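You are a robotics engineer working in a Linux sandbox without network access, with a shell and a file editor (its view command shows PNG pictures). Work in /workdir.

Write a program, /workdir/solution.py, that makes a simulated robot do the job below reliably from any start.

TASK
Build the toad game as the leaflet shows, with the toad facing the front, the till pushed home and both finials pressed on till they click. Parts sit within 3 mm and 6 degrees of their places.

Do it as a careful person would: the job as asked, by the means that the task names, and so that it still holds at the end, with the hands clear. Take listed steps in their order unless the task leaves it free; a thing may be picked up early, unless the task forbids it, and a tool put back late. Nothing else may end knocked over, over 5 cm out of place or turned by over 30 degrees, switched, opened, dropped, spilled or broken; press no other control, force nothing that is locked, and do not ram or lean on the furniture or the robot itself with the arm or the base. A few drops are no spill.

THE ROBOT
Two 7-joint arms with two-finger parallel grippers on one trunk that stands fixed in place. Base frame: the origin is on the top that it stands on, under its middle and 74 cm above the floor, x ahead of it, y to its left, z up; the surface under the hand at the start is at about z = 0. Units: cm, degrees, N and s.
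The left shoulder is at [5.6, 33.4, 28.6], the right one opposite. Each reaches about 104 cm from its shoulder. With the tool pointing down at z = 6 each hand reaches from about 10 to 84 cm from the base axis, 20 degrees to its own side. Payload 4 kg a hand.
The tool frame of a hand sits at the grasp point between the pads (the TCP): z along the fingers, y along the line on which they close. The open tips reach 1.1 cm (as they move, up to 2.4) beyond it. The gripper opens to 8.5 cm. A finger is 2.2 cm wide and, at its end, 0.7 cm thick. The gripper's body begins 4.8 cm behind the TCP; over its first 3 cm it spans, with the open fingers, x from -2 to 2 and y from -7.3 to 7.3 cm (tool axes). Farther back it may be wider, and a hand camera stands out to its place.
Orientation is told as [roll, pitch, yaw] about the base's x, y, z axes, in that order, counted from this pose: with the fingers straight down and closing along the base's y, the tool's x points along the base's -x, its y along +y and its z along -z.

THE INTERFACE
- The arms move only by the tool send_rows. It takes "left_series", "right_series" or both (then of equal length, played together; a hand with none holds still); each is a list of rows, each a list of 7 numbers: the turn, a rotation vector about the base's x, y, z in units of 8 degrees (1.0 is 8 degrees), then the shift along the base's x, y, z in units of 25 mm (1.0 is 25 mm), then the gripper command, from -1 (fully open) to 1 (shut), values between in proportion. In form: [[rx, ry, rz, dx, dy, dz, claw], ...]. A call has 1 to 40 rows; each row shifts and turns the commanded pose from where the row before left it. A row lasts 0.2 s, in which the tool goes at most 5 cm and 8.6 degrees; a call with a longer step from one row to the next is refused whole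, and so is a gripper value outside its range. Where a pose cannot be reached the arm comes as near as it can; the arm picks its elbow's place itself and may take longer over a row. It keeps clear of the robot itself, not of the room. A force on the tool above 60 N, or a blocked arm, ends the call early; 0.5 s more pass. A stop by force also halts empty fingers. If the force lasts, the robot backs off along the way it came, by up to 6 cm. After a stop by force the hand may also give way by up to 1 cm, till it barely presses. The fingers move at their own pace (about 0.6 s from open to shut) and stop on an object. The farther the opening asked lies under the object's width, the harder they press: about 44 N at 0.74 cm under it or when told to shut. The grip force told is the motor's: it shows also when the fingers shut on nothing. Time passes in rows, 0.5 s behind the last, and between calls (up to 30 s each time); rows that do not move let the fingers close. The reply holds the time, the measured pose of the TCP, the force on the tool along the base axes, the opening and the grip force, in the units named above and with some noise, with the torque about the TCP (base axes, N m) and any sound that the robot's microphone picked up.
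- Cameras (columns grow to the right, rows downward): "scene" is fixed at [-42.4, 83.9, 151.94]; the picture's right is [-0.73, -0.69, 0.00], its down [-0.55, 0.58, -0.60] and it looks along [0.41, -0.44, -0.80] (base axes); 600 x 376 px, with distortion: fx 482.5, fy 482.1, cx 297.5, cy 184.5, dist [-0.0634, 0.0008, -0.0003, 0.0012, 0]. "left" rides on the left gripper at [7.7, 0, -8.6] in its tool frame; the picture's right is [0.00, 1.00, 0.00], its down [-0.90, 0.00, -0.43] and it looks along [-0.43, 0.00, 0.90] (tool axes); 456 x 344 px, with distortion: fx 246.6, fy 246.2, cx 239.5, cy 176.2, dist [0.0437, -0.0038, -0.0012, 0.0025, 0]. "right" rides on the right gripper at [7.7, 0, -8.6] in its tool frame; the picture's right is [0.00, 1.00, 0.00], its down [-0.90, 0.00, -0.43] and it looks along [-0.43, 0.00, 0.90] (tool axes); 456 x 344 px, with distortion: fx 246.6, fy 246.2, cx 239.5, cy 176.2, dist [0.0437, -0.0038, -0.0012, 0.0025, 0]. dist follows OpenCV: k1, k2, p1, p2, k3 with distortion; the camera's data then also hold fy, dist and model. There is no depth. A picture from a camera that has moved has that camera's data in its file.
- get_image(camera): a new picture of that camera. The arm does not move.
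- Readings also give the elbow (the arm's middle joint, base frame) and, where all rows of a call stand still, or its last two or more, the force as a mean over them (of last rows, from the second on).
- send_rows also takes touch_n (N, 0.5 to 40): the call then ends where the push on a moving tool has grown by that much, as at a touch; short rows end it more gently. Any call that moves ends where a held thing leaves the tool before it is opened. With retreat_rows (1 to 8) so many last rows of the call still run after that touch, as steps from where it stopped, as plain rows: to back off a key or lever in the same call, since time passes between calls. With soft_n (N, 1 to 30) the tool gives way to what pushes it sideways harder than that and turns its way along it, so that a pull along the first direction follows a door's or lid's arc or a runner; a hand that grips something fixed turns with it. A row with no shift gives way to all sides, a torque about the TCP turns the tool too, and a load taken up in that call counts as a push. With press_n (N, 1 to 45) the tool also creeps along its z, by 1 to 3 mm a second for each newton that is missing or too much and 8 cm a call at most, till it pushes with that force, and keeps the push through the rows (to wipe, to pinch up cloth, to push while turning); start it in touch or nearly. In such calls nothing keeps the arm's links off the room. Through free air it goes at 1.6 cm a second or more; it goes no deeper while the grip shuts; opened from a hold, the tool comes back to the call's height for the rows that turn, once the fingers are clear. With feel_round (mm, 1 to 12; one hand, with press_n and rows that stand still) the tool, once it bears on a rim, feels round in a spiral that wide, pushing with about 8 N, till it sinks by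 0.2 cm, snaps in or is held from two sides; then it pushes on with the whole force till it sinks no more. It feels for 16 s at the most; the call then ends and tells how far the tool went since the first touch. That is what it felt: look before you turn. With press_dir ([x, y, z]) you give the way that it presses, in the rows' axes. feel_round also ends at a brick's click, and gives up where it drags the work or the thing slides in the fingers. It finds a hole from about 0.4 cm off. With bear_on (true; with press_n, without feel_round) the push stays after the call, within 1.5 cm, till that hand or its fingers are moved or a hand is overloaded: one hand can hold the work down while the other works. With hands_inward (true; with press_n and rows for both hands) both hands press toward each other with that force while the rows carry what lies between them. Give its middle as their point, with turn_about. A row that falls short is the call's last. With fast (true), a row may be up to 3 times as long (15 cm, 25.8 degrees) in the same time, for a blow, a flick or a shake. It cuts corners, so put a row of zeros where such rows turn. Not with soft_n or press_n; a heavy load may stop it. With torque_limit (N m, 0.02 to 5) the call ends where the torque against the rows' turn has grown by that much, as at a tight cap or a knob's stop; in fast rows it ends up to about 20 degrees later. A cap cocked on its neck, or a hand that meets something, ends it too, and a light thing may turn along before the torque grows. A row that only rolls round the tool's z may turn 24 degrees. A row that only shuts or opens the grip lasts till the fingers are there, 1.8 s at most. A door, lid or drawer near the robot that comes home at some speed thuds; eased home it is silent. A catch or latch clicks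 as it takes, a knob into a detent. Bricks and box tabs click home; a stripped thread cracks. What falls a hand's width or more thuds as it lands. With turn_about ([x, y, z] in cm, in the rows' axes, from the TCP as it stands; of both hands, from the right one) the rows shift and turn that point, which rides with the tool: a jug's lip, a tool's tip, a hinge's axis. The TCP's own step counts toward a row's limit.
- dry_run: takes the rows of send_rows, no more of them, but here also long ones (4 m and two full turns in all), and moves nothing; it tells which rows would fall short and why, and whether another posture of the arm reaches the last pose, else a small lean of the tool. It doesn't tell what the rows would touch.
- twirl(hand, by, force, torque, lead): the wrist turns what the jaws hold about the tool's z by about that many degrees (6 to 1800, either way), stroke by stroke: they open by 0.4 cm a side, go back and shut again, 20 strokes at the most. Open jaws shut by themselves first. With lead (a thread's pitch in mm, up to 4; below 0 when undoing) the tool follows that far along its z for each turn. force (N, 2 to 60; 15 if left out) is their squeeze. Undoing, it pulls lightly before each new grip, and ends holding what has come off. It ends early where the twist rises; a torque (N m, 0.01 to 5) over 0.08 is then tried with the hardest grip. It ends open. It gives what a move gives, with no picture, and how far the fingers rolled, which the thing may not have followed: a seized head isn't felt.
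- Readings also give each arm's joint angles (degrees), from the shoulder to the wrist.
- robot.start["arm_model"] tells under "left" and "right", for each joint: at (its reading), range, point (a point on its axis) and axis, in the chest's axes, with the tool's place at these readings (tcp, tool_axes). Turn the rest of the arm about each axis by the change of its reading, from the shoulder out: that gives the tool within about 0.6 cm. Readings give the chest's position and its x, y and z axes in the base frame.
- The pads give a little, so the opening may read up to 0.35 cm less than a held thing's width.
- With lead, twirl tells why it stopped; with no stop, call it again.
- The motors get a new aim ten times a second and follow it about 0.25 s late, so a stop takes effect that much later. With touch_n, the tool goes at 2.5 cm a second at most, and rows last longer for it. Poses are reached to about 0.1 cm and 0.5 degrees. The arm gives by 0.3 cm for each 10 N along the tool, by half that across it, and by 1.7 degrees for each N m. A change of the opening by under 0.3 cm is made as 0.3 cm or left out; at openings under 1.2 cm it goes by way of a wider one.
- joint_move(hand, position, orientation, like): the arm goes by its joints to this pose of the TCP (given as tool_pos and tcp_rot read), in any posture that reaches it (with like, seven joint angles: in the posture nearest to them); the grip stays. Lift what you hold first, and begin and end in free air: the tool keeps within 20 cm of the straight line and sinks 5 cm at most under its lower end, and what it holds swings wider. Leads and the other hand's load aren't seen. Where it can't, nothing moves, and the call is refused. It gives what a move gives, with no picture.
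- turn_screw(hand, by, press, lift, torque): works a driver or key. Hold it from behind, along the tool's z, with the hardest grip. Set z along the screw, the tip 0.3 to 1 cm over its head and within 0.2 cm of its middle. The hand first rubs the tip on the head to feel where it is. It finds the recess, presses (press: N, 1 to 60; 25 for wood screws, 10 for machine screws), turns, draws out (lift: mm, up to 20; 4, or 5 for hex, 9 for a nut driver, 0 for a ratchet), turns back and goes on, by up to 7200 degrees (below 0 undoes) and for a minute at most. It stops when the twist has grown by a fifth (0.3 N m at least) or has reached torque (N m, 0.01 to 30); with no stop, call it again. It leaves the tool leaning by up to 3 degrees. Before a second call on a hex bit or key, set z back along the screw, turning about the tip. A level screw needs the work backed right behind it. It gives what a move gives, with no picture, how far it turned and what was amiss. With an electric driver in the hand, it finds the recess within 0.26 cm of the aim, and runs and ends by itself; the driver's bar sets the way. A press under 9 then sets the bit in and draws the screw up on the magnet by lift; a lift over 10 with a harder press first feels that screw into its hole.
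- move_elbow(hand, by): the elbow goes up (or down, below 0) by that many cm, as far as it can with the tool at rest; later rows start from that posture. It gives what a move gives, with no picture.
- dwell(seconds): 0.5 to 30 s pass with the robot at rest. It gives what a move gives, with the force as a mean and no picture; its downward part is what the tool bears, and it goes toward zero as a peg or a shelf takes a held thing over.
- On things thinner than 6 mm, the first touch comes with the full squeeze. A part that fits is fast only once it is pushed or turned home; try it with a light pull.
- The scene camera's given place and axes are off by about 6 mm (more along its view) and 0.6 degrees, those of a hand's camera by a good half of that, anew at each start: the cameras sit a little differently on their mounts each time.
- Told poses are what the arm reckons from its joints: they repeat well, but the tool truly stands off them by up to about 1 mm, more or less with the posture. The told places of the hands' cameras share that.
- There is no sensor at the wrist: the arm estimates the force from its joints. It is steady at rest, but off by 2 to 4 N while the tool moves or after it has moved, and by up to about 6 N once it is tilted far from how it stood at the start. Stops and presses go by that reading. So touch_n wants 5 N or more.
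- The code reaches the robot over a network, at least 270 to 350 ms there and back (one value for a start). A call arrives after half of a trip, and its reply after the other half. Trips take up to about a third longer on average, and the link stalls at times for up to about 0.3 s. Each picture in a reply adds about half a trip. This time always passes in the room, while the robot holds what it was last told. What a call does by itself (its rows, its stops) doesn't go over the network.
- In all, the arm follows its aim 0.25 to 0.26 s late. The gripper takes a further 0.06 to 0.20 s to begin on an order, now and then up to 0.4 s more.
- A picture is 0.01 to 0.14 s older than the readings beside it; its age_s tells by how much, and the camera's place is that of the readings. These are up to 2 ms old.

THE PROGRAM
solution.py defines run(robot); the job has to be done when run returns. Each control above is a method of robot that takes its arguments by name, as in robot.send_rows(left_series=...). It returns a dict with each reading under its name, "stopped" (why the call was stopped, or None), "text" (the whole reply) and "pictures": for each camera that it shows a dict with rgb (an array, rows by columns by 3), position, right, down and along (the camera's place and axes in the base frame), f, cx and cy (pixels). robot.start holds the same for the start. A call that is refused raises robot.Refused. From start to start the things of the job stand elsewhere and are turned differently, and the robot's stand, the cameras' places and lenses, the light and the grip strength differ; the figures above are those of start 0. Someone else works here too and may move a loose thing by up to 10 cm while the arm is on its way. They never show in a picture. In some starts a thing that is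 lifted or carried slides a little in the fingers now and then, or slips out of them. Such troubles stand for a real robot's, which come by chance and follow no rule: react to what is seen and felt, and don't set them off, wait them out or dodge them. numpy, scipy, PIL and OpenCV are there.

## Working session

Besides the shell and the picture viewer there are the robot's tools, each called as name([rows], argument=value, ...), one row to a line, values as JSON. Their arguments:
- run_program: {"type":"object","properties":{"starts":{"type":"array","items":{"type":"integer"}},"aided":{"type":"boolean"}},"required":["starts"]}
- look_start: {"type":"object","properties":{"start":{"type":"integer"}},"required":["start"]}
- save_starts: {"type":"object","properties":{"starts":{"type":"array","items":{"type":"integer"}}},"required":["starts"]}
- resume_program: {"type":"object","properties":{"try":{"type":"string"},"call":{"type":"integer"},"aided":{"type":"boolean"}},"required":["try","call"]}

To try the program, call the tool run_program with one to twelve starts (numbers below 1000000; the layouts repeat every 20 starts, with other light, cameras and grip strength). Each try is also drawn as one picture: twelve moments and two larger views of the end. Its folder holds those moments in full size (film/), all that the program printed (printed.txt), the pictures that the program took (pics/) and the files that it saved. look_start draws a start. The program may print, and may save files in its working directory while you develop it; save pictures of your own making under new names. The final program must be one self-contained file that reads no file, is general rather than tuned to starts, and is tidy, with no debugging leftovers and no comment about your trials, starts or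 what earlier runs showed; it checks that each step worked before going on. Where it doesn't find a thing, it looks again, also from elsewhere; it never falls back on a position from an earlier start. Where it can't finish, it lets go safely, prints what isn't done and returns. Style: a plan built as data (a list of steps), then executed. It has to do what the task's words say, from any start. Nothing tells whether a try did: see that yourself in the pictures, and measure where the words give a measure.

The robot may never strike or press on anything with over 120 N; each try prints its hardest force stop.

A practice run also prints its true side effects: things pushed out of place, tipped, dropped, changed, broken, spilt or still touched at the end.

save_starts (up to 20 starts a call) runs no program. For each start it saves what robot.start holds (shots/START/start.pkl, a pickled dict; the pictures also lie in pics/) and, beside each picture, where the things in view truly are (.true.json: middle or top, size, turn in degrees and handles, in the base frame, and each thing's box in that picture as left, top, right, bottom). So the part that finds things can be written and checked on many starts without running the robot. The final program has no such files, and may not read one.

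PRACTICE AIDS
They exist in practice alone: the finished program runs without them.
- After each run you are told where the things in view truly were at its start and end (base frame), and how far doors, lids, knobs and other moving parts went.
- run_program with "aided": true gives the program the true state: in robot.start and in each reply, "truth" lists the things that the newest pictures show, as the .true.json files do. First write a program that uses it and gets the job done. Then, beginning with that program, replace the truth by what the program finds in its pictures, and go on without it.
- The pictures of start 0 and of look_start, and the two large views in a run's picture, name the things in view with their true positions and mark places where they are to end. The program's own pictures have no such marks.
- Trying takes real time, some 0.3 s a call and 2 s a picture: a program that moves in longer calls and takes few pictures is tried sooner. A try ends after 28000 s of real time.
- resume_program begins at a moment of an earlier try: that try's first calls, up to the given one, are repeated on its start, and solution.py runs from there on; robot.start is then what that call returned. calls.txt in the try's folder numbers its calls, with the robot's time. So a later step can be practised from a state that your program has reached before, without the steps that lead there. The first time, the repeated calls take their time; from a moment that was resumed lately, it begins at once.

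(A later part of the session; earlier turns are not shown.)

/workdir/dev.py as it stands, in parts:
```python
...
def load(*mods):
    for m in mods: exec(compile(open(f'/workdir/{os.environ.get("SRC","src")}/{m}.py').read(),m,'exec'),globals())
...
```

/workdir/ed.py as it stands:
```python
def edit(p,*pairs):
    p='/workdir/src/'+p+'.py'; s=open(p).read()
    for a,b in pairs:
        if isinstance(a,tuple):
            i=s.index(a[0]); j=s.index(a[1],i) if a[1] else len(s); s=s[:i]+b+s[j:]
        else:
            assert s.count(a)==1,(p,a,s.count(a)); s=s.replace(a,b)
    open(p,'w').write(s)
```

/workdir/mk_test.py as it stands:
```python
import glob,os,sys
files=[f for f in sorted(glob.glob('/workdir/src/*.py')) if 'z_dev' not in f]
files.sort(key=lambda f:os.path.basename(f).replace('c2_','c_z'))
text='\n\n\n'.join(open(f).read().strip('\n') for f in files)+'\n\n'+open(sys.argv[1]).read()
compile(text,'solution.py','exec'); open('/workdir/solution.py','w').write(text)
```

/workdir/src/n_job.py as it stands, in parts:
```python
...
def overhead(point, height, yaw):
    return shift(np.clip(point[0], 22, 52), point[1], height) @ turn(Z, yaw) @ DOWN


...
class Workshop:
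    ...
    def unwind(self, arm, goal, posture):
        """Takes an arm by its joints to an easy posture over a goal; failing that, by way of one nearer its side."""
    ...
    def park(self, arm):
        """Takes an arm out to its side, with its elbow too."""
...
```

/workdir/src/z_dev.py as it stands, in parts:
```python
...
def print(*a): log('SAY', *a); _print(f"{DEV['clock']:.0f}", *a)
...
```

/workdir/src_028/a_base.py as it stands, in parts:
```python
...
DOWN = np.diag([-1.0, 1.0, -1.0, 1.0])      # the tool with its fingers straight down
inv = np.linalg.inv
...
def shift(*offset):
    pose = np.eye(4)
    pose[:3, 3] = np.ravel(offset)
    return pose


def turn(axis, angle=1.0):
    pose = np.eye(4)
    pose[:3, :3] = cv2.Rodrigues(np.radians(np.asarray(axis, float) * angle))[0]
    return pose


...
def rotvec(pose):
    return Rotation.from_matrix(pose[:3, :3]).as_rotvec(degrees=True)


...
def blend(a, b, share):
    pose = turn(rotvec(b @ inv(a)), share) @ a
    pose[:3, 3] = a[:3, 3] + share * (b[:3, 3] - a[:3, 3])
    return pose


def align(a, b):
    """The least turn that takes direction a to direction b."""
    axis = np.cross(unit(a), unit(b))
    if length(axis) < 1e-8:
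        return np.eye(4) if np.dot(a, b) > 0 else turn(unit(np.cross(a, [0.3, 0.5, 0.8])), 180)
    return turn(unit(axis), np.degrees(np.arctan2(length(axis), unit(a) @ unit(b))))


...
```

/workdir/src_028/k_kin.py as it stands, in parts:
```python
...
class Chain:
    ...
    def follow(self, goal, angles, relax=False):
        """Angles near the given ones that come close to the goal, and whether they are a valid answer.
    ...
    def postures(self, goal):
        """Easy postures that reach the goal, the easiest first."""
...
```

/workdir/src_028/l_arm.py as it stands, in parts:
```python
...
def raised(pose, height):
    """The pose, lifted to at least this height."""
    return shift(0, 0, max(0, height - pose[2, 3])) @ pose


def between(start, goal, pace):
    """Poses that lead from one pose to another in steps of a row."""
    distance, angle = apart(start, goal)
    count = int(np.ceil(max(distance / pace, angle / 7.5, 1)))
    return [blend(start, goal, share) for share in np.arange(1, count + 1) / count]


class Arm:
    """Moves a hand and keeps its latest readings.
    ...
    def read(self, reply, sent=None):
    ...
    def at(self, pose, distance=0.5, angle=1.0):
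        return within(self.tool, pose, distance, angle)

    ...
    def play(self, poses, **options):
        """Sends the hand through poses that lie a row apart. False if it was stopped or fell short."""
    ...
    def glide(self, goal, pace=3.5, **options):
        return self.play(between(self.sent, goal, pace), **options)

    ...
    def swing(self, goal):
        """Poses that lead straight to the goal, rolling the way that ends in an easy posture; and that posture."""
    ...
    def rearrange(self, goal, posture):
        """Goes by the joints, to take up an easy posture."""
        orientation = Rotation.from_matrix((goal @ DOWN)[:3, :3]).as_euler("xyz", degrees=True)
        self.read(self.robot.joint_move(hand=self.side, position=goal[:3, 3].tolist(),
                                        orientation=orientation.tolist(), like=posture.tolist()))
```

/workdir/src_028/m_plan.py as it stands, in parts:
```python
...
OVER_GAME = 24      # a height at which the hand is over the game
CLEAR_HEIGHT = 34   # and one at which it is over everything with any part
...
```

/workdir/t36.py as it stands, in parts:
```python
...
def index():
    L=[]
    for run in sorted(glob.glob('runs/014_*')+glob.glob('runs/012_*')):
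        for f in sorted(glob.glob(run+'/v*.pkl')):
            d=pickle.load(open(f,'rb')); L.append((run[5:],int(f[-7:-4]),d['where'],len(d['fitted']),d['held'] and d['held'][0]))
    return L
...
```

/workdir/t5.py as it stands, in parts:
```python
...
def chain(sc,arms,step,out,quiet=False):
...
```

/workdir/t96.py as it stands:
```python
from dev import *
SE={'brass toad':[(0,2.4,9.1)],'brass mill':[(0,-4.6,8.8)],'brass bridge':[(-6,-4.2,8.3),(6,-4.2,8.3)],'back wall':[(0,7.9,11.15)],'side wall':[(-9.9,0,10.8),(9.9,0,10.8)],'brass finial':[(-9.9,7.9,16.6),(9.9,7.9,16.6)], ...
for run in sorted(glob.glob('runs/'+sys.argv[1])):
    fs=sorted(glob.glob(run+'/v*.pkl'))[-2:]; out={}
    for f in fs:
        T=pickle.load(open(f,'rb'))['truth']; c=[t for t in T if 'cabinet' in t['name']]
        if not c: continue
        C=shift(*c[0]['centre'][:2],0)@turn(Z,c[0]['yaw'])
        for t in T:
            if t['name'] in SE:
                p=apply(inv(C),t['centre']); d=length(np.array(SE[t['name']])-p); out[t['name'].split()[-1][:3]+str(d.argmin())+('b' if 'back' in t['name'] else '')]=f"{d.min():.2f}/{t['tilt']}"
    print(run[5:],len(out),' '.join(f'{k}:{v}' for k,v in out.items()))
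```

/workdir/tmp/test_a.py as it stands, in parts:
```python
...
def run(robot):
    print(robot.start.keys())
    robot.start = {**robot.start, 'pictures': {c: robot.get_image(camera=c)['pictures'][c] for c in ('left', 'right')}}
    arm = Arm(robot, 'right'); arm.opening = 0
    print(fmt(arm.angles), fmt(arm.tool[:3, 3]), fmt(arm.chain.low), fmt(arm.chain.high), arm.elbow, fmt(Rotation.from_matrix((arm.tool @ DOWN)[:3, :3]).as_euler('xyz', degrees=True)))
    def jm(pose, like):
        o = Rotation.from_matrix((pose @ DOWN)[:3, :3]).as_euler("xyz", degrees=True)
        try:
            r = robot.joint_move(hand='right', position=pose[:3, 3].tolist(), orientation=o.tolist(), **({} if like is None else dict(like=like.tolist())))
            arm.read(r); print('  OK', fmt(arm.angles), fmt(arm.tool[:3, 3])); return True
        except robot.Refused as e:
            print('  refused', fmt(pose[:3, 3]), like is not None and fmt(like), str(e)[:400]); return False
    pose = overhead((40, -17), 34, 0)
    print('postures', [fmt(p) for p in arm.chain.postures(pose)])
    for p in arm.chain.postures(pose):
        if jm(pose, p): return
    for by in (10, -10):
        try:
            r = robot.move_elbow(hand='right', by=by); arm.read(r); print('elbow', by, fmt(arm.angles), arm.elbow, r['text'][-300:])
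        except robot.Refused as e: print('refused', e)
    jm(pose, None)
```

resume_program(try="029_start199", call=386)

```text
start 199: the program ran to its end; ended at 843 s after 3 calls; force stops 0; side effects: none; picture: runs/030_start199/film.png
truly, at the start (base frame, cm): toad game cabinet middle [25.5, -5.5, 7.9], turned -116.0 degrees; back wall middle [34.0, 24.5, 5.0], turned 0.0 degrees; side wall middle [34.0, 19.0, 4.6], turned 0.0 degrees; side wall middle [34.0, 13.5, 4.6], turned 0.0 degrees; brass toad middle [37.0, -26.2, 3.5], turned -92.0 degrees; brass mill middle [43.4, -26.5, 1.9], turned -92.0 degrees; brass bridge middle [37.3, -33.4, 2.7], turned -2.0 degrees; brass bridge middle [37.4, -36.8, 2.7], turned -7.0 degrees; score till middle [28.7, -31.9, 2.3], turned -92.0 degrees; brass finial middle [42.8, -32.9, 1.9], turned -84.0 degrees; brass finial middle [43.0, -50.0, 1.1], turned -60.0 degrees; toad game leaflet middle [60.0, -31.6, 13.3], turned -90.0 degrees; brass parts board middle [35.2, -32.1, 1.0], turned -92.0 degrees; wall board rack middle [34.0, 19.0, 1.1], turned -90.0 degrees
truly, at the end (base frame, cm): toad game cabinet middle [25.6, -5.5, 7.9], turned -116.0 degrees; back wall middle [32.6, -9.0, 11.2], turned 64.0 degrees; side wall middle [21.1, -14.5, 10.8], turned -26.0 degrees; side wall middle [29.9, 3.4, 10.8], turned -26.0 degrees; brass toad middle [27.7, -6.6, 9.1], turned -117.0 degrees; brass mill middle [21.4, -3.5, 8.8], turned -116.0 degrees; brass bridge middle [24.4, 1.7, 8.3], turned 64.0 degrees; brass bridge middle [20.4, -9.7, 7.7], turned 64.0 degrees; score till middle [28.7, -31.9, 2.3], turned -92.0 degrees; brass finial middle [42.8, -32.9, 1.9], turned -85.0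 degrees; brass finial middle [41.3, -49.6, 1.1], turned -38.0 degrees; toad game leaflet middle [60.0, -31.6, 13.3], turned -90.0 degrees; brass parts board middle [35.2, -32.1, 1.0], turned -92.0 degrees
dict_keys(['stopped', 'text', 'clock', 'left_tool_pos', 'left_tcp_rot', 'left_ft_force', 'left_wrist_torque', 'left_finger_gap', 'left_gripper_force', 'left_joint angles', 'left_elbow', 'right_tool_pos', 'right_tcp_rot', 'right_ft_force', 'right_wrist_torque', 'right_finger_gap', 'right_gripper_force', 'right_joint angles', 'right_elbow', 'right hand out of reach, approached as far as the arm can', "right joints allow a turn about the tool's z of", 'chest position', 'chest axes', 'pictures', 'arm_model'])
[5 77 -155 141 50 115 175] [23 -15 22] [-175 -126 -175 2 -175 -117 -175] [175 126 175 145 175 117 175] [ 46.91 -30.91  38.61] [-22 -1 154]
postures ['[1 11 -30 90 5 81 149]', '[84 35 101 92 -34 95 -164]']
  OK [1 11 -30 90 5 81 149] [40 -17 34]
```

resume_program(try="029_start199", call=389)

```text
start 199: the program ran to its end; ended at 846 s after 3 calls; force stops 0; side effects: none; picture: runs/031_start199/film.png
truly, at the start (base frame, cm): toad game cabinet middle [25.5, -5.5, 7.9], turned -116.0 degrees; back wall middle [34.0, 24.5, 5.0], turned 0.0 degrees; side wall middle [34.0, 19.0, 4.6], turned 0.0 degrees; side wall middle [34.0, 13.5, 4.6], turned 0.0 degrees; brass toad middle [37.0, -26.2, 3.5], turned -92.0 degrees; brass mill middle [43.4, -26.5, 1.9], turned -92.0 degrees; brass bridge middle [37.3, -33.4, 2.7], turned -2.0 degrees; brass bridge middle [37.4, -36.8, 2.7], turned -7.0 degrees; score till middle [28.7, -31.9, 2.3], turned -92.0 degrees; brass finial middle [42.8, -32.9, 1.9], turned -84.0 degrees; brass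 finial middle [43.0, -50.0, 1.1], turned -60.0 degrees; toad game leaflet middle [60.0, -31.6, 13.3], turned -90.0 degrees; brass parts board middle [35.2, -32.1, 1.0], turned -92.0 degrees; wall board rack middle [34.0, 19.0, 1.1], turned -90.0 degrees
truly, at the end (base frame, cm): toad game cabinet middle [25.6, -5.5, 7.9], turned -116.0 degrees; back wall middle [32.6, -9.0, 11.2], turned 64.0 degrees; side wall middle [21.1, -14.5, 10.8], turned -26.0 degrees; side wall middle [29.9, 3.4, 10.8], turned -26.0 degrees; brass toad middle [27.7, -6.6, 9.1], turned -117.0 degrees; brass mill middle [21.4, -3.5, 8.8], turned -116.0 degrees; brass bridge middle [24.4, 1.7, 8.3], turned 64.0 degrees; brass bridge middle [20.4, -9.7, 7.7], turned 64.0 degrees; score till middle [28.7, -31.9, 2.3], turned -92.0 degrees; brass finial middle [42.8, -32.9, 1.9], turned -85.0 degrees; brass finial middle [41.3, -49.6, 1.1], turned -38.0 degrees; toad game leaflet middle [60.0, -31.6, 13.3], turned -90.0 degrees; brass parts board middle [35.2, -32.1, 1.0], turned -92.0 degrees
dict_keys(['stopped', 'text', 'clock', 'left_tool_pos', 'left_tcp_rot', 'left_ft_force', 'left_wrist_torque', 'left_finger_gap', 'left_gripper_force', 'left_joint angles', 'left_elbow', 'right_tool_pos', 'right_tcp_rot', 'right_ft_force', 'right_wrist_torque', 'right_finger_gap', 'right_gripper_force', 'right_joint angles', 'right_elbow', 'right hand out of reach, approached as far as the arm can', "right joints allow a turn about the tool's z of", 'chest position', 'chest axes', 'pictures', 'arm_model'])
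[6 73 -158 137 48 117 176] [23 -15 25] [-175 -126 -175 2 -175 -117 -175] [175 126 175 145 175 117 175] [ 46.21 -30.31  40.91] [-23 0 155]
postures ['[1 11 -30 90 5 81 149]', '[84 35 101 92 -34 95 -164]']
  OK [-1 11 -32 90 6 81 149] [40 -17 34]
```

```bash
cd /workdir && ls runs/029_start199 | grep -v "^v[0-9]\|^state" | head; cat runs/029_start199/printed.txt | head -20; python t96.py "029_start199" | cut -c1-400; grep -n "bridge" runs/029_start199/log.txt | cut -c1-200 | tail -30
```

```text
calls.txt
film
film.png
log.txt
pics
printed.txt
solution.py
145 toad: dev drop
770 left finial: dev drop
839 left finial: the right hand didn't get where it was sent
844 left finial: the right hand didn't get where it was sent
849 left finial: the right hand didn't get where it was sent
854 left finial: the right hand didn't get where it was sent
860 left finial: the right hand didn't get where it was sent
865 left finial: the right hand didn't get where it was sent
870 left finial: the right hand didn't get where it was sent
875 left finial: the right hand didn't get where it was sent
881 left finial: the right hand didn't get where it was sent
886 left finial: the right hand didn't get where it was sent
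891 left finial: the right hand didn't get where it was sent
896 left finial: the right hand didn't get where it was sent
901 left finial: the right hand didn't get where it was sent
907 left finial: the right hand didn't get where it was sent
912 left finial: the right hand didn't get where it was sent
917 left finial: the right hand didn't get where it was sent
922 left finial: the right hand didn't get where it was sent
927 left finial: the right hand didn't get where it was sent
029_start199 9 wal0b:0.06/0 wal1:0.06/0 wal0:0.12/0 toa0:0.07/0 mil0:0.12/45 bri0:0.06/0 bri1:0.05/0 til0:31.17/0 fin1:25.68/101
53:100#28    find_parts back wall[33.8 24.6 5.0]/0 side wall[33.8 13.6 4.6]/0 side wall[33.7 19.1 4.6]/0 till[28.6 -32.0 2.3]/0 toad[37.1 -26.3 3.5]/0 bridge[37.3 -37.0 2.7]/0 bridge[37.2 -33.6 2.7]/0
56:100#28    measure bridge refine<explore [-0.00 0.01 0.00 0.00 0.00 0.07 -0.05 -0.08] sup 0.78
57:100#28    measure bridge refine<explore [-0.00 0.00 0.00 0.00 0.00 -0.02 -0.03 -0.01] sup 0.83
93:174#53    find_parts back wall[33.8 24.6 5.0]/0 side wall[33.8 13.6 4.6]/0 side wall[33.7 19.1 4.6]/0 till[28.6 -32.0 2.3]/0 bridge[37.3 -37.0 2.7]/0 bridge[37.2 -33.6 2.7]/0 finial[42.7 -33.0 1.9]
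121:238#76    find_parts back wall[33.8 24.6 5.0]/0 side wall[33.8 13.6 4.6]/0 side wall[33.7 19.1 4.6]/0 till[28.6 -32.0 2.3]/0 bridge[37.3 -37.0 2.7]/0 bridge[37.2 -33.6 2.7]/0 finial[42.7 -33.0 1.9
205:330#132 PICK bridge right g [0] 1.4  cost 1.6 open 2.0 [37.2 -33.6 2.7] level lean 0
209:335#135    measure bridge refine<confirm [0.06 0.03 0.00 0.00 0.00 -0.59 0.00 0.00] sup 0.87
242:372#160    advance ======== left bridge True (1.7s)
243:372#160 PICK bridge right g [0] 1.4  cost 1.0 open 3.0 [37.3 -37.0 2.7] level lean 0
247:379#163    measure bridge refine<confirm [0.05 0.05 0.00 0.00 0.00 0.89 0.00 0.00] sup 0.82
279:415#188    advance ======== right bridge True 
```

```bash
cd /workdir && python - <<'EOF'
s=open('tmp/test_a.py').read()
s=s.replace("pose = overhead((40, -17), 34, 0)","pose = overhead((40, -17), 34, -51)")
open('tmp/test_a.py','w').write(s)
EOF
python mk_test.py tmp/test_a.py
```

```text
(no output)
```

resume_program(try="029_start199", call=389)

```text
start 199: the program ran to its end; ended at 846 s after 3 calls; force stops 0; side effects: none; picture: runs/032_start199/film.png
truly, at the start (base frame, cm): toad game cabinet middle [25.5, -5.5, 7.9], turned -116.0 degrees; back wall middle [34.0, 24.5, 5.0], turned 0.0 degrees; side wall middle [34.0, 19.0, 4.6], turned 0.0 degrees; side wall middle [34.0, 13.5, 4.6], turned 0.0 degrees; brass toad middle [37.0, -26.2, 3.5], turned -92.0 degrees; brass mill middle [43.4, -26.5, 1.9], turned -92.0 degrees; brass bridge middle [37.3, -33.4, 2.7], turned -2.0 degrees; brass bridge middle [37.4, -36.8, 2.7], turned -7.0 degrees; score till middle [28.7, -31.9, 2.3], turned -92.0 degrees; brass finial middle [42.8, -32.9, 1.9], turned -84.0 degrees; brass finial middle [43.0,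 -50.0, 1.1], turned -60.0 degrees; toad game leaflet middle [60.0, -31.6, 13.3], turned -90.0 degrees; brass parts board middle [35.2, -32.1, 1.0], turned -92.0 degrees; wall board rack middle [34.0, 19.0, 1.1], turned -90.0 degrees
truly, at the end (base frame, cm): toad game cabinet middle [25.6, -5.5, 7.9], turned -116.0 degrees; back wall middle [32.6, -9.0, 11.2], turned 64.0 degrees; side wall middle [21.1, -14.5, 10.8], turned -26.0 degrees; side wall middle [29.9, 3.4, 10.8], turned -26.0 degrees; brass toad middle [27.7, -6.6, 9.1], turned -117.0 degrees; brass mill middle [21.4, -3.5, 8.8], turned -116.0 degrees; brass bridge middle [24.4, 1.7, 8.3], turned 64.0 degrees; brass bridge middle [20.4, -9.7, 7.7], turned 64.0 degrees; score till middle [28.7, -31.9, 2.3], turned -92.0 degrees; brass finial middle [42.8, -32.9, 1.9], turned -85.0 degrees; brass finial middle [41.3, -49.6, 1.1], turned -38.0 degrees; toad game leaflet middle [60.0, -31.6, 13.3], turned -90.0 degrees; brass parts board middle [35.2, -32.1, 1.0], turned -92.0 degrees
dict_keys(['stopped', 'text', 'clock', 'left_tool_pos', 'left_tcp_rot', 'left_ft_force', 'left_wrist_torque', 'left_finger_gap', 'left_gripper_force', 'left_joint angles', 'left_elbow', 'right_tool_pos', 'right_tcp_rot', 'right_ft_force', 'right_wrist_torque', 'right_finger_gap', 'right_gripper_force', 'right_joint angles', 'right_elbow', 'right hand out of reach, approached as far as the arm can', "right joints allow a turn about the tool's z of", 'chest position', 'chest axes', 'pictures', 'arm_model'])
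[6 73 -158 137 48 117 176] [23 -15 25] [-175 -126 -175 2 -175 -117 -175] [175 126 175 145 175 117 175] [ 46.21 -30.31  40.91] [-23 0 155]
postures ['[1 11 -30 90 5 81 98]']
  OK [-1 11 -32 90 6 81 98] [40 -17 34]
```

```bash
cd /workdir && sed -n 60,78p runs/029_start199/log.txt | cut -c1-200; sed -n 30,44p runs/029_start199/calls.txt; python - <<'EOF'
import pickle,numpy as np
from scipy.spatial.transform import Rotation as R
d=pickle.load(open('/workdir/runs/029_start199/v067.pkl','rb')); np.set_printoptions(precision=4,suppress=True); print(d['reading'].tolist())
EOF
```

```text
100#28    measure finial refine<explore [0.02 0.09 0.00 0.00 0.00 1.79 -0.13 -0.11] sup 0.50
100#28 PICK toad right g [0] 3.6  cost 1.1 open 5.2 [37.1 -26.3 3.5] level lean 0
119#29 r transit<dev_transit 21 [37.19 -26.29 11.90] e [0.04 0.00 -0.00] 0.3 F [1 0 2] g 8.53 q [-118 -42 -100 124 -50 59 45] 
119#30 LOOK 11 r pick_up<dev_pick 
119#30    measure toad refine<confirm [-0.07 -0.02 0.00 0.00 0.00 -1.72 0.00 0.00] sup 0.69
121#31 r set_fingers<pick_up 1 [37.19 -26.32 11.92] e [0.02 0.03 -0.02] 0.3 F [1 0 2] g 5.2 
122#32 r close_in<pick_up 3 [37.09 -26.34 8.82] e [0.07 0.02 0.03] 0.3 F [0 -0 1] g 5.2 
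124#33 r close_in<pick_up 2 [37.21 -26.33 8.85] e [-0.05 0.01 -0.00] 0.2 F [-0 -1 2] g 5.2 
126#34 r feel<pick_up 10 [37.19 -26.32 3.86] e [-0.03 0.00 0.04] 0.1 F [1 0 1] g 5.2 
128#35 r set_fingers<pick_up 1 [37.19 -26.31 3.88] e [-0.01 -0.01 -0.00] 0.2 F [1 0 2] g 3.6 
130#36 r pick_up<dev_pick 4 [37.21 -26.31 6.35] e [-0.03 -0.00 0.03] 0.2 F [-0 0 -2] g 3.6 
132#37 r pick_up<dev_pick 4 [37.13 -26.31 11.39] e [0.07 -0.00 -0.03] 0.2 F [-0 -0 -2] g 3.6 
139#38 r transit<dev_transit 29 [18.01 7.53 23.93] e [-0.00 -0.06 0.07] 0.3 F [0 -1 -2] g 3.6 q [-64 -37 -124 86 -10 77 107] 
141#39 r transit<dev_transit 6 [17.97 7.49 4.46] e [0.04 -0.02 0.06] 0.2 F [0 -1 -2] g 3.6 q [-77 -48 -148 99 -7 48 96] 
141#39 DROP side toad [-8.5 -12.3 4.1]
143#40 r set_fingers<dev_transit 1 [17.96 7.47 4.53] e [0.03 0.01 -0.04] 0.1 F [1 -0 0] g 4.65 q [-77 -48 -148 99 -7 48 96] 
145#41 r dev_transit<set_in 8 [18.00 7.46 16.62] e [-0.03 0.01 -0.11] 0.1 F [-0 -0 0] g 4.65 q [-74 -36 -144 93 -2 65 96] 
145#41 SAY toad: dev drop
147#42 r unwind<transit 5 [18.01 7.46 34.05] e [-0.02 0.01 -0.05] 0.3 F [0 1 -1] g 8.53 q [-74 -27 -140 74 2 92 100] 
30 119.0 s get_image
31 120.7 s send_rows
32 122.3 s send_rows
33 123.6 s send_rows
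34 126.4 s send_rows
35 128.3 s send_rows
36 130.1 s send_rows
37 131.7 s send_rows
38 139.1 s send_rows
39 141.2 s send_rows
40 142.6 s send_rows
41 145.0 s send_rows
42 147.0 s send_rows
43 156.5 s joint_move
44 157.9 s send_rows
[[-0.7248739609151708, -0.12486947496279194, 0.6774698185230605, 7.723452856113904], [-0.08771938774952634, 0.9921600829484718, 0.08901504825887703, -13.518106843626532], [-0.6832737736807992, 0.0050974529128416796, -0.7301444830811239, 10.77], [0.0, 0.0, 0.0, 1.0]]
```

```bash
cd /workdir && cat > tmp/test_b.py <<'EOF'
def fmt(v, d=0): return '[' + ' '.join(f'{x:.{d}f}' for x in np.ravel(v)) + ']'
def run(robot):
    robot.start = {**robot.start, 'pictures': {c: robot.get_image(camera=c)['pictures'][c] for c in ('left', 'right')}}
    arm = Arm(robot, 'right'); arm.opening = 0
    def state(w): print(w, fmt(arm.angles), fmt(arm.tool[:3, 3]), 'elbow', fmt(arm.elbow), fmt(Rotation.from_matrix((arm.tool @ DOWN)[:3, :3]).as_euler('xyz', degrees=True)), arm.gap, arm.stopped)
    def jm(pose, like):
        o = Rotation.from_matrix((pose @ DOWN)[:3, :3]).as_euler("xyz", degrees=True)
        try:
            r = robot.joint_move(hand='right', position=pose[:3, 3].tolist(), orientation=o.tolist(), **({} if like is None else dict(like=list(map(float, like)))))
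            arm.read(r); state('  OK'); return True
        except robot.Refused as e:
            print('  refused', fmt(pose[:3, 3]), like is not None and fmt(like), str(e)[:400]); return False
    state('start'); arm.glide(raised(arm.sent, 34))
    P = overhead((30, -20), 34, 0); jm(P, arm.chain.postures(P)[0])
    T = np.array([[-0.7248739609151708, -0.12486947496279194, 0.6774698185230605, 7.723452856113904], [-0.08771938774952634, 0.9921600829484718, 0.08901504825887703, -13.518106843626532], [-0.6832737736807992, 0.0050974529128416796, -0.7301444830811239, 22], [0.0, 0.0, 0.0, 1.0]])
    print('postures', [fmt(p) for p in arm.chain.postures(T)])
    jm(T, [118, 11, -23, 134, 35, 74, 23]); state('at T')
    for yaw in (-1, -51):
        path, posture = arm.swing(overhead((40, -17), 22, yaw)); print(yaw, len(path), fmt(posture))
    path, posture = arm.swing(overhead((40, -17), 22, -1))
    q = arm.angles
    for p in path[::3]:
        q, ok = arm.chain.follow(p, q); print('   predicted', fmt(q), ok)
    for i in range(1, len(path), 5):
        ok = arm.play(path[i:i + 5]); state(f'rows {i} {ok}')
        if not ok: break
    arm.glide(raised(arm.sent, 34)); state('raised')
    pose = overhead((40, -17), 34, -1)
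    if jm(pose, posture): return
    for by in (30,):
        try:
            r = robot.move_elbow(hand='right', by=by); arm.read(r); state('elbow')
        except robot.Refused as e: print('refused', e)
    if jm(pose, posture): return
    jm(pose, None)
EOF
python mk_test.py tmp/test_b.py
```

```text
(no output)
```

resume_program(try="029_start199", call=37)

```text
start 199: the program ran to its end; ended at 148 s after 8 calls; force stops 0; side effects: sp toad is still touched; picture: runs/033_start199/film.png
truly, at the start (base frame, cm): toad game cabinet middle [25.5, -5.5, 7.9], turned -116.0 degrees; back wall middle [34.0, 24.5, 5.0], turned 0.0 degrees; side wall middle [34.0, 19.0, 4.6], turned 0.0 degrees; side wall middle [34.0, 13.5, 4.6], turned 0.0 degrees; brass toad middle [37.0, -26.2, 3.5], turned -92.0 degrees; brass mill middle [43.4, -26.5, 1.9], turned -92.0 degrees; brass bridge middle [37.3, -33.4, 2.7], turned -2.0 degrees; brass bridge middle [37.4, -36.8, 2.7], turned -7.0 degrees; score till middle [28.7, -31.9, 2.3], turned -92.0 degrees; brass finial middle [42.8, -32.9, 1.9], turned -84.0 degrees; brass finial middle [43.0, -50.0, 1.1], turned -60.0 degrees; toad game leaflet middle [60.0, -31.6, 13.3], turned -90.0 degrees; brass parts board middle [35.2, -32.1, 1.0], turned -92.0 degrees; wall board rack middle [34.0, 19.0, 1.1], turned -90.0 degrees
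truly, at the end (base frame, cm): toad game cabinet middle [25.5, -5.5, 7.9], turned -116.0 degrees; back wall middle [34.0, 24.5, 5.0], turned 0.0 degrees; side wall middle [34.0, 19.0, 4.6], turned 0.0 degrees; side wall middle [34.0, 13.5, 4.6], turned 0.0 degrees; brass toad middle [40.2, -17.0, 33.6], turned 89.0 degrees; brass mill middle [43.4, -26.5, 1.9], turned -92.0 degrees; brass bridge middle [37.3, -33.4, 2.7], turned -2.0 degrees; brass bridge middle [37.4, -36.8, 2.7], turned -7.0 degrees; score till middle [28.7, -31.9, 2.3], turned -92.0 degrees; brass finial middle [42.8, -32.9, 1.9], turned -84.0 degrees; brass finial middle [43.0, -50.0, 1.1], turned -60.0 degrees; toad game leaflet middle [60.0, -31.6, 13.3], turned -90.0 degrees; brass parts board middle [35.2, -32.1, 1.0], turned -92.0 degrees
start [-119 -43 -100 125 -51 58 44] [37 -26 11] elbow [19 -7 59] [0 0 177] 3.6 None
  OK [-4 -5 -28 104 -2 80 156] [30 -20 34] elbow [2 -33 70] [0 0 0] 3.6 None
postures ['[112 12 -31 134 36 75 21]']
  refused [8 -14 22] [118 11 -23 134 35 74 23] it found no way there; nothing moved
at T [-4 -5 -28 104 -2 80 156] [30 -20 34] elbow [2 -33 70] [0 0 0] 3.6 None
-1 5 [2 17 -29 106 10 59 144]
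-51 8 [2 17 -29 106 10 59 94]
   predicted [-4 -5 -29 104 -2 80 156] True
   predicted [-1 12 -32 106 7 64 146] True
rows 1 True [2 17 -29 106 10 59 144] [40 -17 22] elbow [18 -33 69] [0 0 -1] 3.6 None
raised [0 11 -30 90 6 81 148] [40 -17 34] elbow [14 -34 70] [-0 0 -1] 3.6 None
  OK [-9 13 -43 89 9 81 144] [40 -17 34] elbow [15 -35 70] [-0 0 -1] 3.6 None
```

```bash
cd /workdir && python - <<'EOF'
s=open('tmp/test_b.py').read()
s=s.replace("jm(T, [118, 11, -23, 134, 35, 74, 23]); state('at T')","path, posture = arm.swing(T); arm.play([raised(p, 26) for p in path[1:]]); state('over T'); arm.glide(T @ shift(0, 0, 0)); arm.glide(shift(0, 0, -11) @ T); state('low'); arm.glide(T); state('at T')")
open('tmp/test_b.py','w').write(s)
EOF
python mk_test.py tmp/test_b.py
```

```text
(no output)
```

resume_program(try="029_start199", call=37)

```text
start 199: the program ran to its end; ended at 158 s after 12 calls; force stops 0; side effects: sp toad is still touched; picture: runs/034_start199/film.png
truly, at the start (base frame, cm): toad game cabinet middle [25.5, -5.5, 7.9], turned -116.0 degrees; back wall middle [34.0, 24.5, 5.0], turned 0.0 degrees; side wall middle [34.0, 19.0, 4.6], turned 0.0 degrees; side wall middle [34.0, 13.5, 4.6], turned 0.0 degrees; brass toad middle [37.0, -26.2, 3.5], turned -92.0 degrees; brass mill middle [43.4, -26.5, 1.9], turned -92.0 degrees; brass bridge middle [37.3, -33.4, 2.7], turned -2.0 degrees; brass bridge middle [37.4, -36.8, 2.7], turned -7.0 degrees; score till middle [28.7, -31.9, 2.3], turned -92.0 degrees; brass finial middle [42.8, -32.9, 1.9], turned -84.0 degrees; brass finial middle [43.0, -50.0, 1.1], turned -60.0 degrees; toad game leaflet middle [60.0, -31.6, 13.3], turned -90.0 degrees; brass parts board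 middle [35.2, -32.1, 1.0], turned -92.0 degrees; wall board rack middle [34.0, 19.0, 1.1], turned -90.0 degrees
truly, at the end (base frame, cm): toad game cabinet middle [25.5, -5.5, 7.9], turned -116.0 degrees; back wall middle [34.0, 24.5, 5.0], turned 0.0 degrees; side wall middle [34.0, 19.0, 4.6], turned 0.0 degrees; side wall middle [34.0, 13.5, 4.6], turned 0.0 degrees; brass toad middle [40.1, -17.0, 33.7], turned 89.0 degrees; brass mill middle [43.4, -26.5, 1.9], turned -92.0 degrees; brass bridge middle [37.3, -33.4, 2.7], turned -2.0 degrees; brass bridge middle [37.4, -36.8, 2.7], turned -7.0 degrees; score till middle [28.7, -31.9, 2.3], turned -92.0 degrees; brass finial middle [42.8, -32.9, 1.9], turned -84.0 degrees; brass finial middle [43.0, -50.0, 1.1], turned -60.0 degrees; toad game leaflet middle [60.0, -31.6, 13.3], turned -90.0 degrees; brass parts board middle [35.2, -32.1, 1.0], turned -92.0 degrees
start [-119 -43 -100 125 -51 58 44] [37 -26 11] elbow [19 -7 59] [0 0 177] 3.6 None
  OK [-4 -5 -29 104 -2 80 156] [30 -20 34] elbow [2 -33 70] [0 0 0] 3.6 None
postures ['[112 12 -31 134 36 75 21]']
over T [11 -67 -57 129 -20 68 131] [8 -14 26] elbow [-32 -41 45] [0 -43 7] 3.6 None
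low [7 -79 -81 140 -46 55 131] [8 -14 11] elbow [-35 -39 36] [0 -43 7] 3.6 None
at T [10 -70 -62 133 -25 64 131] [8 -14 22] elbow [-33 -41 42] [0 -43 7] 3.6 None
-1 9 [2 17 -29 106 10 59 144]
-51 11 [2 17 -29 106 10 59 94]
   predicted [10 -70 -62 133 -25 64 131] True
   predicted [-9 -38 -54 140 -20 43 151] True
   predicted [-32 7 -75 124 17 47 128] True
rows 1 True [-29 -15 -63 131 -9 41 153] [28 -16 22] elbow [-4 -28 69] [2 -16 2] 3.6 None
rows 6 True [-20 27 -63 105 27 64 126] [40 -17 22] elbow [23 -40 66] [0 -0 -1] 3.6 None
raised [-25 20 -69 89 19 84 134] [40 -17 34] elbow [18 -40 68] [0 -0 -1] 3.6 None
  OK [-10 13 -44 90 9 81 144] [40 -17 34] elbow [15 -35 70] [0 -0 -1] 3.6 None
```

```bash
cd /workdir && python - <<'EOF'
import pickle
d=pickle.load(open('/workdir/runs/029_start199/v066.pkl','rb'))
s=open('tmp/test_b.py').read()
s=s.replace("P = overhead((30, -20), 34, 0); jm(P, arm.chain.postures(P)[0])",f"P = np.array({d['reading'].tolist()}); jm(raised(P, 34), [60, -9, 15, 126, 2, 63, -137]); arm.glide(P); state('P')")
s=s.replace("raised(p, 26)","raised(p, 22)")
open('tmp/test_b.py','w').write(s)
EOF
python mk_test.py tmp/test_b.py
```

```text
(no output)
```

resume_program(try="029_start199", call=37)

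```text
start 199: the program ran to its end; ended at 170 s after 13 calls; force stops 0; side effects: sp toad is still touched; picture: runs/035_start199/film.png
truly, at the start (base frame, cm): toad game cabinet middle [25.5, -5.5, 7.9], turned -116.0 degrees; back wall middle [34.0, 24.5, 5.0], turned 0.0 degrees; side wall middle [34.0, 19.0, 4.6], turned 0.0 degrees; side wall middle [34.0, 13.5, 4.6], turned 0.0 degrees; brass toad middle [37.0, -26.2, 3.5], turned -92.0 degrees; brass mill middle [43.4, -26.5, 1.9], turned -92.0 degrees; brass bridge middle [37.3, -33.4, 2.7], turned -2.0 degrees; brass bridge middle [37.4, -36.8, 2.7], turned -7.0 degrees; score till middle [28.7, -31.9, 2.3], turned -92.0 degrees; brass finial middle [42.8, -32.9, 1.9], turned -84.0 degrees; brass finial middle [43.0, -50.0, 1.1], turned -60.0 degrees; toad game leaflet middle [60.0, -31.6, 13.3], turned -90.0 degrees; brass parts board middle [35.2, -32.1, 1.0], turned -92.0 degrees; wall board rack middle [34.0, 19.0, 1.1], turned -90.0 degrees
truly, at the end (base frame, cm): toad game cabinet middle [25.5, -5.5, 7.9], turned -116.0 degrees; back wall middle [34.0, 24.5, 5.0], turned 0.0 degrees; side wall middle [34.0, 19.0, 4.6], turned 0.0 degrees; side wall middle [34.0, 13.5, 4.6], turned 0.0 degrees; brass toad middle [40.2, -17.0, 33.6], turned 89.0 degrees; brass mill middle [43.4, -26.5, 1.9], turned -92.0 degrees; brass bridge middle [37.3, -33.4, 2.7], turned -2.0 degrees; brass bridge middle [37.4, -36.8, 2.7], turned -7.0 degrees; score till middle [28.7, -31.9, 2.3], turned -92.0 degrees; brass finial middle [42.8, -32.9, 1.9], turned -84.0 degrees; brass finial middle [43.0, -50.0, 1.1], turned -60.0 degrees; toad game leaflet middle [60.0, -31.6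, 13.3], turned -90.0 degrees; brass parts board middle [35.2, -32.1, 1.0], turned -92.0 degrees
start [-119 -43 -100 125 -51 58 44] [37 -26 11] elbow [19 -7 59] [0 0 177] 3.6 None
  OK [55 -13 9 111 2 82 -136] [22 -18 34] elbow [1 -41 70] [0 0 90] 3.6 None
P [53 -9 9 126 1 63 -135] [22 -18 25] elbow [3 -38 70] [0 -0 90] 3.6 None
postures ['[112 12 -31 134 36 75 21]']
over T [114 12 -28 134 36 74 21] [8 -13 22] elbow [3 -25 70] [1 -43 6] 3.6 None
low [121 34 -23 141 50 58 -4] [8 -13 11] elbow [-5 -13 64] [0 -43 7] 3.6 None
at T [113 12 -30 133 35 75 21] [8 -14 22] elbow [3 -25 70] [0 -43 7] 3.6 None
-1 9 [2 17 -29 106 10 59 144]
-51 11 [2 17 -29 106 10 59 94]
   predicted [113 12 -30 134 35 75 22] True
   predicted [85 -10 -4 141 34 51 73] True
   predicted [78 -1 40 126 9 45 137] True
rows 1 True [97 -9 41 134 26 46 109] [28 -16 22] elbow [8 -39 70] [2 -16 2] 3.6 None
rows 6 True [66 19 54 108 -18 61 174] [40 -17 22] elbow [12 -20 68] [0 -0 -1] 3.6 None
raised [67 10 51 92 -8 81 164] [40 -17 34] elbow [10 -26 70] [0 -0 -1] 3.6 None
  OK [-10 13 -44 90 9 81 144] [40 -17 34] elbow [15 -35 70] [0 -0 -1] 3.6 None
```

```bash
cd /workdir && python - <<'EOF'
s=open('tmp/test_b.py').read()
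i=s.index("    for yaw in (-1, -51)"); j=s.index("    arm.glide(raised(arm.sent, 34)); state('raised')")
s=s[:i]+'''    arm.glide(shift(0, 0, -12) @ T)
    goal = overhead((40, -17), 8, -51)
    path, posture = arm.swing(goal); print(len(path), fmt(posture))
    unrolled = align(arm.sent[:3, 2], goal[:3, 2]) @ arm.sent; unrolled[:3, 3] = goal[:3, 3]
    print('jump', arm.chain.follow(unrolled, arm.angles))
    q = arm.angles
    for p in between(arm.sent, unrolled, 8): q, ok = arm.chain.follow(p, q); print('  step', fmt(q), ok)
    roll = rotvec(inv(unrolled) @ goal)[2]; print('roll', roll); roll -= 360 * np.sign(roll)
    path = [raised(blend(arm.sent, unrolled, share) @ turn(Z, roll * share), 22) for share in np.linspace(0, 1, 43)]
    arm.play(between(arm.sent, path[0], 3.5) + path); state('stuck')
'''+s[j:]
s=s.replace("pose = overhead((40, -17), 34, -1)","pose = overhead((40, -17), 34, -51)")
open('tmp/test_c.py','w').write(s)
EOF
python mk_test.py tmp/test_c.py
```

```text
(no output)
```

resume_program(try="029_start199", call=37)

```text
start 199: the program ran to its end; ended at 176 s after 16 calls; force stops 0; side effects: sp toad is still touched; picture: runs/036_start199/film.png
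truly, at the start (base frame, cm): toad game cabinet middle [25.5, -5.5, 7.9], turned -116.0 degrees; back wall middle [34.0, 24.5, 5.0], turned 0.0 degrees; side wall middle [34.0, 19.0, 4.6], turned 0.0 degrees; side wall middle [34.0, 13.5, 4.6], turned 0.0 degrees; brass toad middle [37.0, -26.2, 3.5], turned -92.0 degrees; brass mill middle [43.4, -26.5, 1.9], turned -92.0 degrees; brass bridge middle [37.3, -33.4, 2.7], turned -2.0 degrees; brass bridge middle [37.4, -36.8, 2.7], turned -7.0 degrees; score till middle [28.7, -31.9, 2.3], turned -92.0 degrees; brass finial middle [42.8, -32.9, 1.9], turned -84.0 degrees; brass finial middle [43.0, -50.0, 1.1], turned -60.0 degrees; toad game leaflet middle [60.0, -31.6, 13.3], turned -90.0 degrees; brass parts board middle [35.2, -32.1, 1.0], turned -92.0 degrees; wall board rack middle [34.0, 19.0, 1.1], turned -90.0 degrees
truly, at the end (base frame, cm): toad game cabinet middle [25.5, -5.5, 7.9], turned -116.0 degrees; back wall middle [34.0, 24.5, 5.0], turned 0.0 degrees; side wall middle [34.0, 19.0, 4.6], turned 0.0 degrees; side wall middle [34.0, 13.5, 4.6], turned 0.0 degrees; brass toad middle [40.1, -17.1, 33.6], turned 39.0 degrees; brass mill middle [43.4, -26.5, 1.9], turned -92.0 degrees; brass bridge middle [37.3, -33.4, 2.7], turned -2.0 degrees; brass bridge middle [37.4, -36.8, 2.7], turned -7.0 degrees; score till middle [28.7, -31.9, 2.3], turned -92.0 degrees; brass finial middle [42.8, -32.9, 1.9], turned -84.0 degrees; brass finial middle [43.0, -50.0, 1.1], turned -60.0 degrees; toad game leaflet middle [60.0, -31.6, 13.3], turned -90.0 degrees; brass parts board middle [35.2, -32.1, 1.0], turned -92.0 degrees
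start [-119 -43 -100 125 -51 58 44] [37 -26 11] elbow [19 -7 59] [0 0 177] 3.6 None
  OK [55 -13 9 111 2 82 -136] [22 -18 34] elbow [1 -41 70] [0 0 90] 3.6 None
P [53 -9 9 126 1 63 -135] [22 -18 25] elbow [3 -38 70] [0 -0 90] 3.6 None
postures ['[112 12 -31 134 36 75 21]']
over T [114 12 -28 134 36 74 21] [8 -13 22] elbow [3 -25 70] [1 -43 6] 3.6 None
low [121 34 -23 141 50 58 -4] [8 -13 11] elbow [-5 -13 64] [0 -43 7] 3.6 None
at T [113 12 -30 133 35 75 21] [8 -14 22] elbow [3 -25 70] [0 -43 7] 3.6 None
11 [5 32 -27 117 25 36 80]
jump (array([ 63.02424062,  38.87772882,  55.34068705, 119.22303222,
       134.36251133, -46.24805178,  27.69693172]), np.True_)
  step [108 29 -19 151 65 45 -4] False
  step [89 22 -12 156 84 33 4] False
  step [67 17 -0 153 95 19 26] False
  step [43 18 -3 144 58 12 85] False
  step [13 25 -25 131 37 23 118] True
  step [2 34 -32 117 29 37 133] True
roll 58.05796809935508
stuck [17 66 -134 137 50 118 175] [24 -15 22] elbow [43 -24 46] [-11 19 157] 3.6 None
raised [17 66 -134 136 50 118 175] [24 -15 22] elbow [43 -24 46] [-11 18 157] 3.6 None
  refused [40 -17 34] [5 32 -27 117 25 36 80] it found no way there; nothing moved
elbow [17 66 -134 136 50 118 175] [24 -15 22] elbow [43 -24 46] [-11 18 157] 3.6 None
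  refused [40 -17 34] [5 32 -27 117 25 36 80] it found no way there; nothing moved
  OK [-18 16 -56 89 14 82 90] [40 -17 34] elbow [16 -37 69] [-0 -0 -51] 3.6 None
```

```bash
cd /workdir && python - <<'EOF'
from ed import edit
edit('l_arm',
("""        wanted = posture[6] - self.chain.follow(unrolled, self.angles)[0][6]
        roll = rotvec(inv(unrolled) @ goal)[2]
        roll += 360 * np.round((wanted * self.chain.axes[6] @ self.chain.tool[:3, 2] - roll) / 360)
""",
"""        angles = self.angles
        for pose in between(self.sent, unrolled, 8):
            angles = self.chain.follow(raised(pose, OVER_GAME), angles)[0]
        wanted, roll = posture[6] - angles[6], rotvec(inv(unrolled) @ goal)[2]
        roll += 360 * np.round((wanted * self.chain.axes[6] @ self.chain.tool[:3, 2] - roll) / 360)
"""),
(("    def rearrange(self, goal, posture):", None),
'''    def rearrange(self, goal, **options):
        """Goes by the joints, to take up another posture."""
        orientation = Rotation.from_matrix((goal @ DOWN)[:3, :3]).as_euler("xyz", degrees=True)
        self.read(self.robot.joint_move(hand=self.side, position=goal[:3, 3].tolist(),
                                        orientation=orientation.tolist(), **options))
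'''),
("TOUCH = 7       # the force that counts as a touch\n", "TOUCH = 7       # the force that counts as a touch\nOVER_GAME = 24      # a height at which the hand is over the game\nCLEAR_HEIGHT = 34   # and one at which it is over everything with any part\n"),
)
edit('m_plan', ("OVER_GAME = 24      # a height at which the hand is over the game\nCLEAR_HEIGHT = 34   # and one at which it is over everything with any part\n", ""))
edit('l_arm', ("EMPTY = 0.25    # the", "EMPTY = 0.25        # the"), ("TOUCH = 7       # the", "TOUCH = 7           # the"))
edit('n_job',
(("    def unwind(self, arm, goal, posture):", "    def park("),
'''    def unwind(self, arm, goal, posture):
        """Takes an arm by its joints over a goal, if need be by way of its own side: to an easy posture, or to any."""
        if arm.tool[2, 3] < CLEAR_HEIGHT - 2:
            arm.glide(raised(arm.sent, CLEAR_HEIGHT))
        over = raised(goal, CLEAR_HEIGHT)
        poses = [shift(share * ((40, 20 * arm.outward, over[2, 3]) - over[:3, 3]) + rise * Z) @ over
                 for share, rise in ((0, 0), (0.3, 0), (0.6, 3), (1, 6))]
        for choosy, pose in itertools.product((True, False), poses):
            if postures := arm.chain.postures(pose):
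                like = min(postures, key=lambda angles: abs(angles[6] - posture[6])).tolist()
                with suppress(self.robot.Refused):
                    arm.rearrange(pose, **({"like": like} if choosy else {}))
                    break
        if not arm.at(over):
            arm.glide(over)

'''))
edit('z_dev', ("log('JOINT_MOVE', k['hand'], fmt(k['position'], 0), fmt(k['like'], 0))", "log('JOINT_MOVE', k['hand'], fmt(k['position'], 0), fmt(k.get('like', []), 0), fmt(d[k['hand'] + '_joint angles'], 0))"))
EOF
python - <<'EOF'
import glob,re
tot=0;hist={}
for f in sorted(glob.glob('/workdir/runs/02[0-9]_start*/log.txt')):
    n=0
    for l in open(f):
        if 'try JM' in l: n+=1
        elif n:
            k=(n,'JOINT_MOVE' in l); hist.setdefault(k,[]).append(f.split('/')[-2]); n=0
for k,v in sorted(hist.items()): print(k,len(v),sorted(set(v))[:6])
EOF
grep -n "SAY\|PICK\|FOUND\|DROP" runs/029_start182/log.txt | cut -c1-220
```

```text
(1, True) 141 ['021_start118', '022_start120', '022_start122', '022_start123', '022_start126', '022_start129']
(2, True) 8 ['028_start187', '028_start199', '029_start182', '029_start199']
(4, False) 29 ['028_start194', '029_start199']
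54:58#23 PICK toad right g [1] 3.6  cost 1.6 open 5.2 [30.9 -6.4 3.5] level lean 0
100:122#53 PICK mill left g [8] 2.2  cost 4.0 open 3.2 [37.2 -6.6 1.9] level lean 0
140:178#83 PICK bridge left g [0] 1.4  cost 1.6 open 3.0 [31.2 -13.6 2.7] level lean 0
154:205#95 DROP side bridge [14.5 1.2 4.3]
157:208#97 SAY left bridge: dev drop
178:239#108 FOUND bridge [10.6 11.0 0.7] tilt 90 level true [([10.7, 10.9, 0.7], 90, 161.0)]
179:239#108 PICK bridge right g [1] 1.4  cost 2.9 open 3.0 [31.9 -20.2 2.7] level lean 0
217:301#138    salvage DROP salvage ('right', np.float64(8.0)) (8.7s)
218:301#138 PICK bridge right g [] 4.122115729227561 rough cost 8.0 open 5.7 [10.6 11.0 0.7] level lean 0
232:332#150 SAY right bridge: the fingers didn't get hold of the bridge
249:351#158 FOUND bridge [10.6 12.6 0.7] tilt 90 level true [([10.6, 12.7, 0.7], 90, 161.0)]
250:351#158    salvage DROP salvage ('right', np.float64(8.0)) (8.2s)
251:351#158 PICK bridge right g [] 4.125874949775943 rough cost 8.0 open 5.7 [10.6 12.6 0.7] level lean 0
265:384#170 SAY right bridge: the fingers didn't get hold of the bridge
282:402#178 FOUND bridge [10.4 14.3 0.7] tilt 90 level true [([10.5, 14.4, 0.7], 90, 161.0)]
283:402#178    salvage DROP salvage ('right', np.float64(8.2)) (9.0s)
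284:402#178 PICK bridge right g [] 3.1649244644997845 rough cost 8.2 open 4.8 [10.4 14.3 0.7] level lean 0
298:432#190 SAY right bridge: the fingers didn't get hold of the bridge
315:452#198 FOUND bridge [10.8 15.4 0.7] tilt 90 level true [([10.9, 15.4, 0.7], 90, 148.0)]
316:452#198    salvage DROP salvage ('right', np.float64(8.0)) (9.8s)
317:452#198 PICK bridge right g [] 2.955771366989402 rough cost 8.0 open 4.6 [10.8 15.4 0.7] level lean 0
332:485#211 SAY right bridge: the fingers didn't get hold of the bridge
353:524#222 FOUND bridge [10.9 15.9 0.7] tilt 90 level true [([11.0, 15.8, 0.7], 90, 148.0)]
354:524#222    salvage DROP salvage ('right', np.float64(8.6)) (10.6s)
355:524#222 PICK bridge right g [] 3.588826558267959 rough cost 8.6 open 5.2 [10.9 15.9 0.7] level lean 0
370:574#236 SAY right bridge: the fingers didn't get hold of the bridge
388:611#246 FOUND bridge [11.3 16.5 0.7] tilt 90 level true [([11.4, 16.3, 0.7], 90, 153.0)]
389:611#246    salvage DROP salvage ('right', np.float64(8.2)) (8.4s)
390:611#246 PICK bridge right g [] 3.129532999656698 rough cost 8.2 open 4.7 [11.3 16.5 0.7] level lean 0
405:657#260 SAY right bridge: the fingers didn't get hold of the bridge
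432:698#276 FOUND bridge [11.7 17.9 0.7] tilt 90 level true [([11.8, 17.7, 0.7], 90, 162.0)]
433:698#276    salvage DROP salvage ('right', np.float64(8.4)) (8.4s)
434:698#276 PICK bridge right g [] 4.20101310876132 rough cost 8.4 open 5.8 [11.7 17.9 0.7] level lean 14
448:735#287 SAY right bridge: the fingers didn't get hold of the bridge
466:766#297 FOUND bridge [11.5 19.5 0.7] tilt 90 level true [([11.6, 19.3, 0.7], 90, 174.0)]
467:766#297    salvage DROP salvage ('right', np.float64(9.4)) (8.5s)
468:766#297 PICK bridge right g [] 4.695233109897293 rough cost 9.4 open 6.3 [11.5 19.5 0.7] level lean 28
502:843#323 PICK bridge right g [19] 4.2 rough cost 5.6 open 5.8 [34.9 -32.0 0.7] level lean 38
529:889#344 PICK bridge right g [0] 1.4  cost 1.8 open 3.0 [34.9 -31.9 1.9] level lean 0
564:932#370 PICK back wall left g [0] 0.8  cost 2.5 open 2.4 [29.0 44.7 5.0] level lean 0
616:1009#408 PICK side wall left g [0] 0.8  cost 1.4 open 2.4 [29.0 39.2 4.6] level lean 0
686:1105#460 PICK side wall left g [0] 0.8  cost 1.9 open 2.4 [28.9 33.7 4.6] level lean 0
756:1202#512 PICK finial right g [1] 2.4  cost 2.4 open 4.0 [37.4 -19.6 2.4] level lean 0
802:1275#548 PICK finial left g [5] 2.4 rough cost 8.2 open 2.7 [37.2 -12.5 1.9] level lean 36
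831:1324#569 PICK finial left g [0] 2.4  cost 1.0 open 4.0 [47.5 12.6 1.6] level lean 0
875:1380#603 PICK till right g [1] 1.6  cost 5.1 open 3.2 [22.6 -12.1 2.3] level lean 8
942:1474#650 SAY The toad game is built.
```

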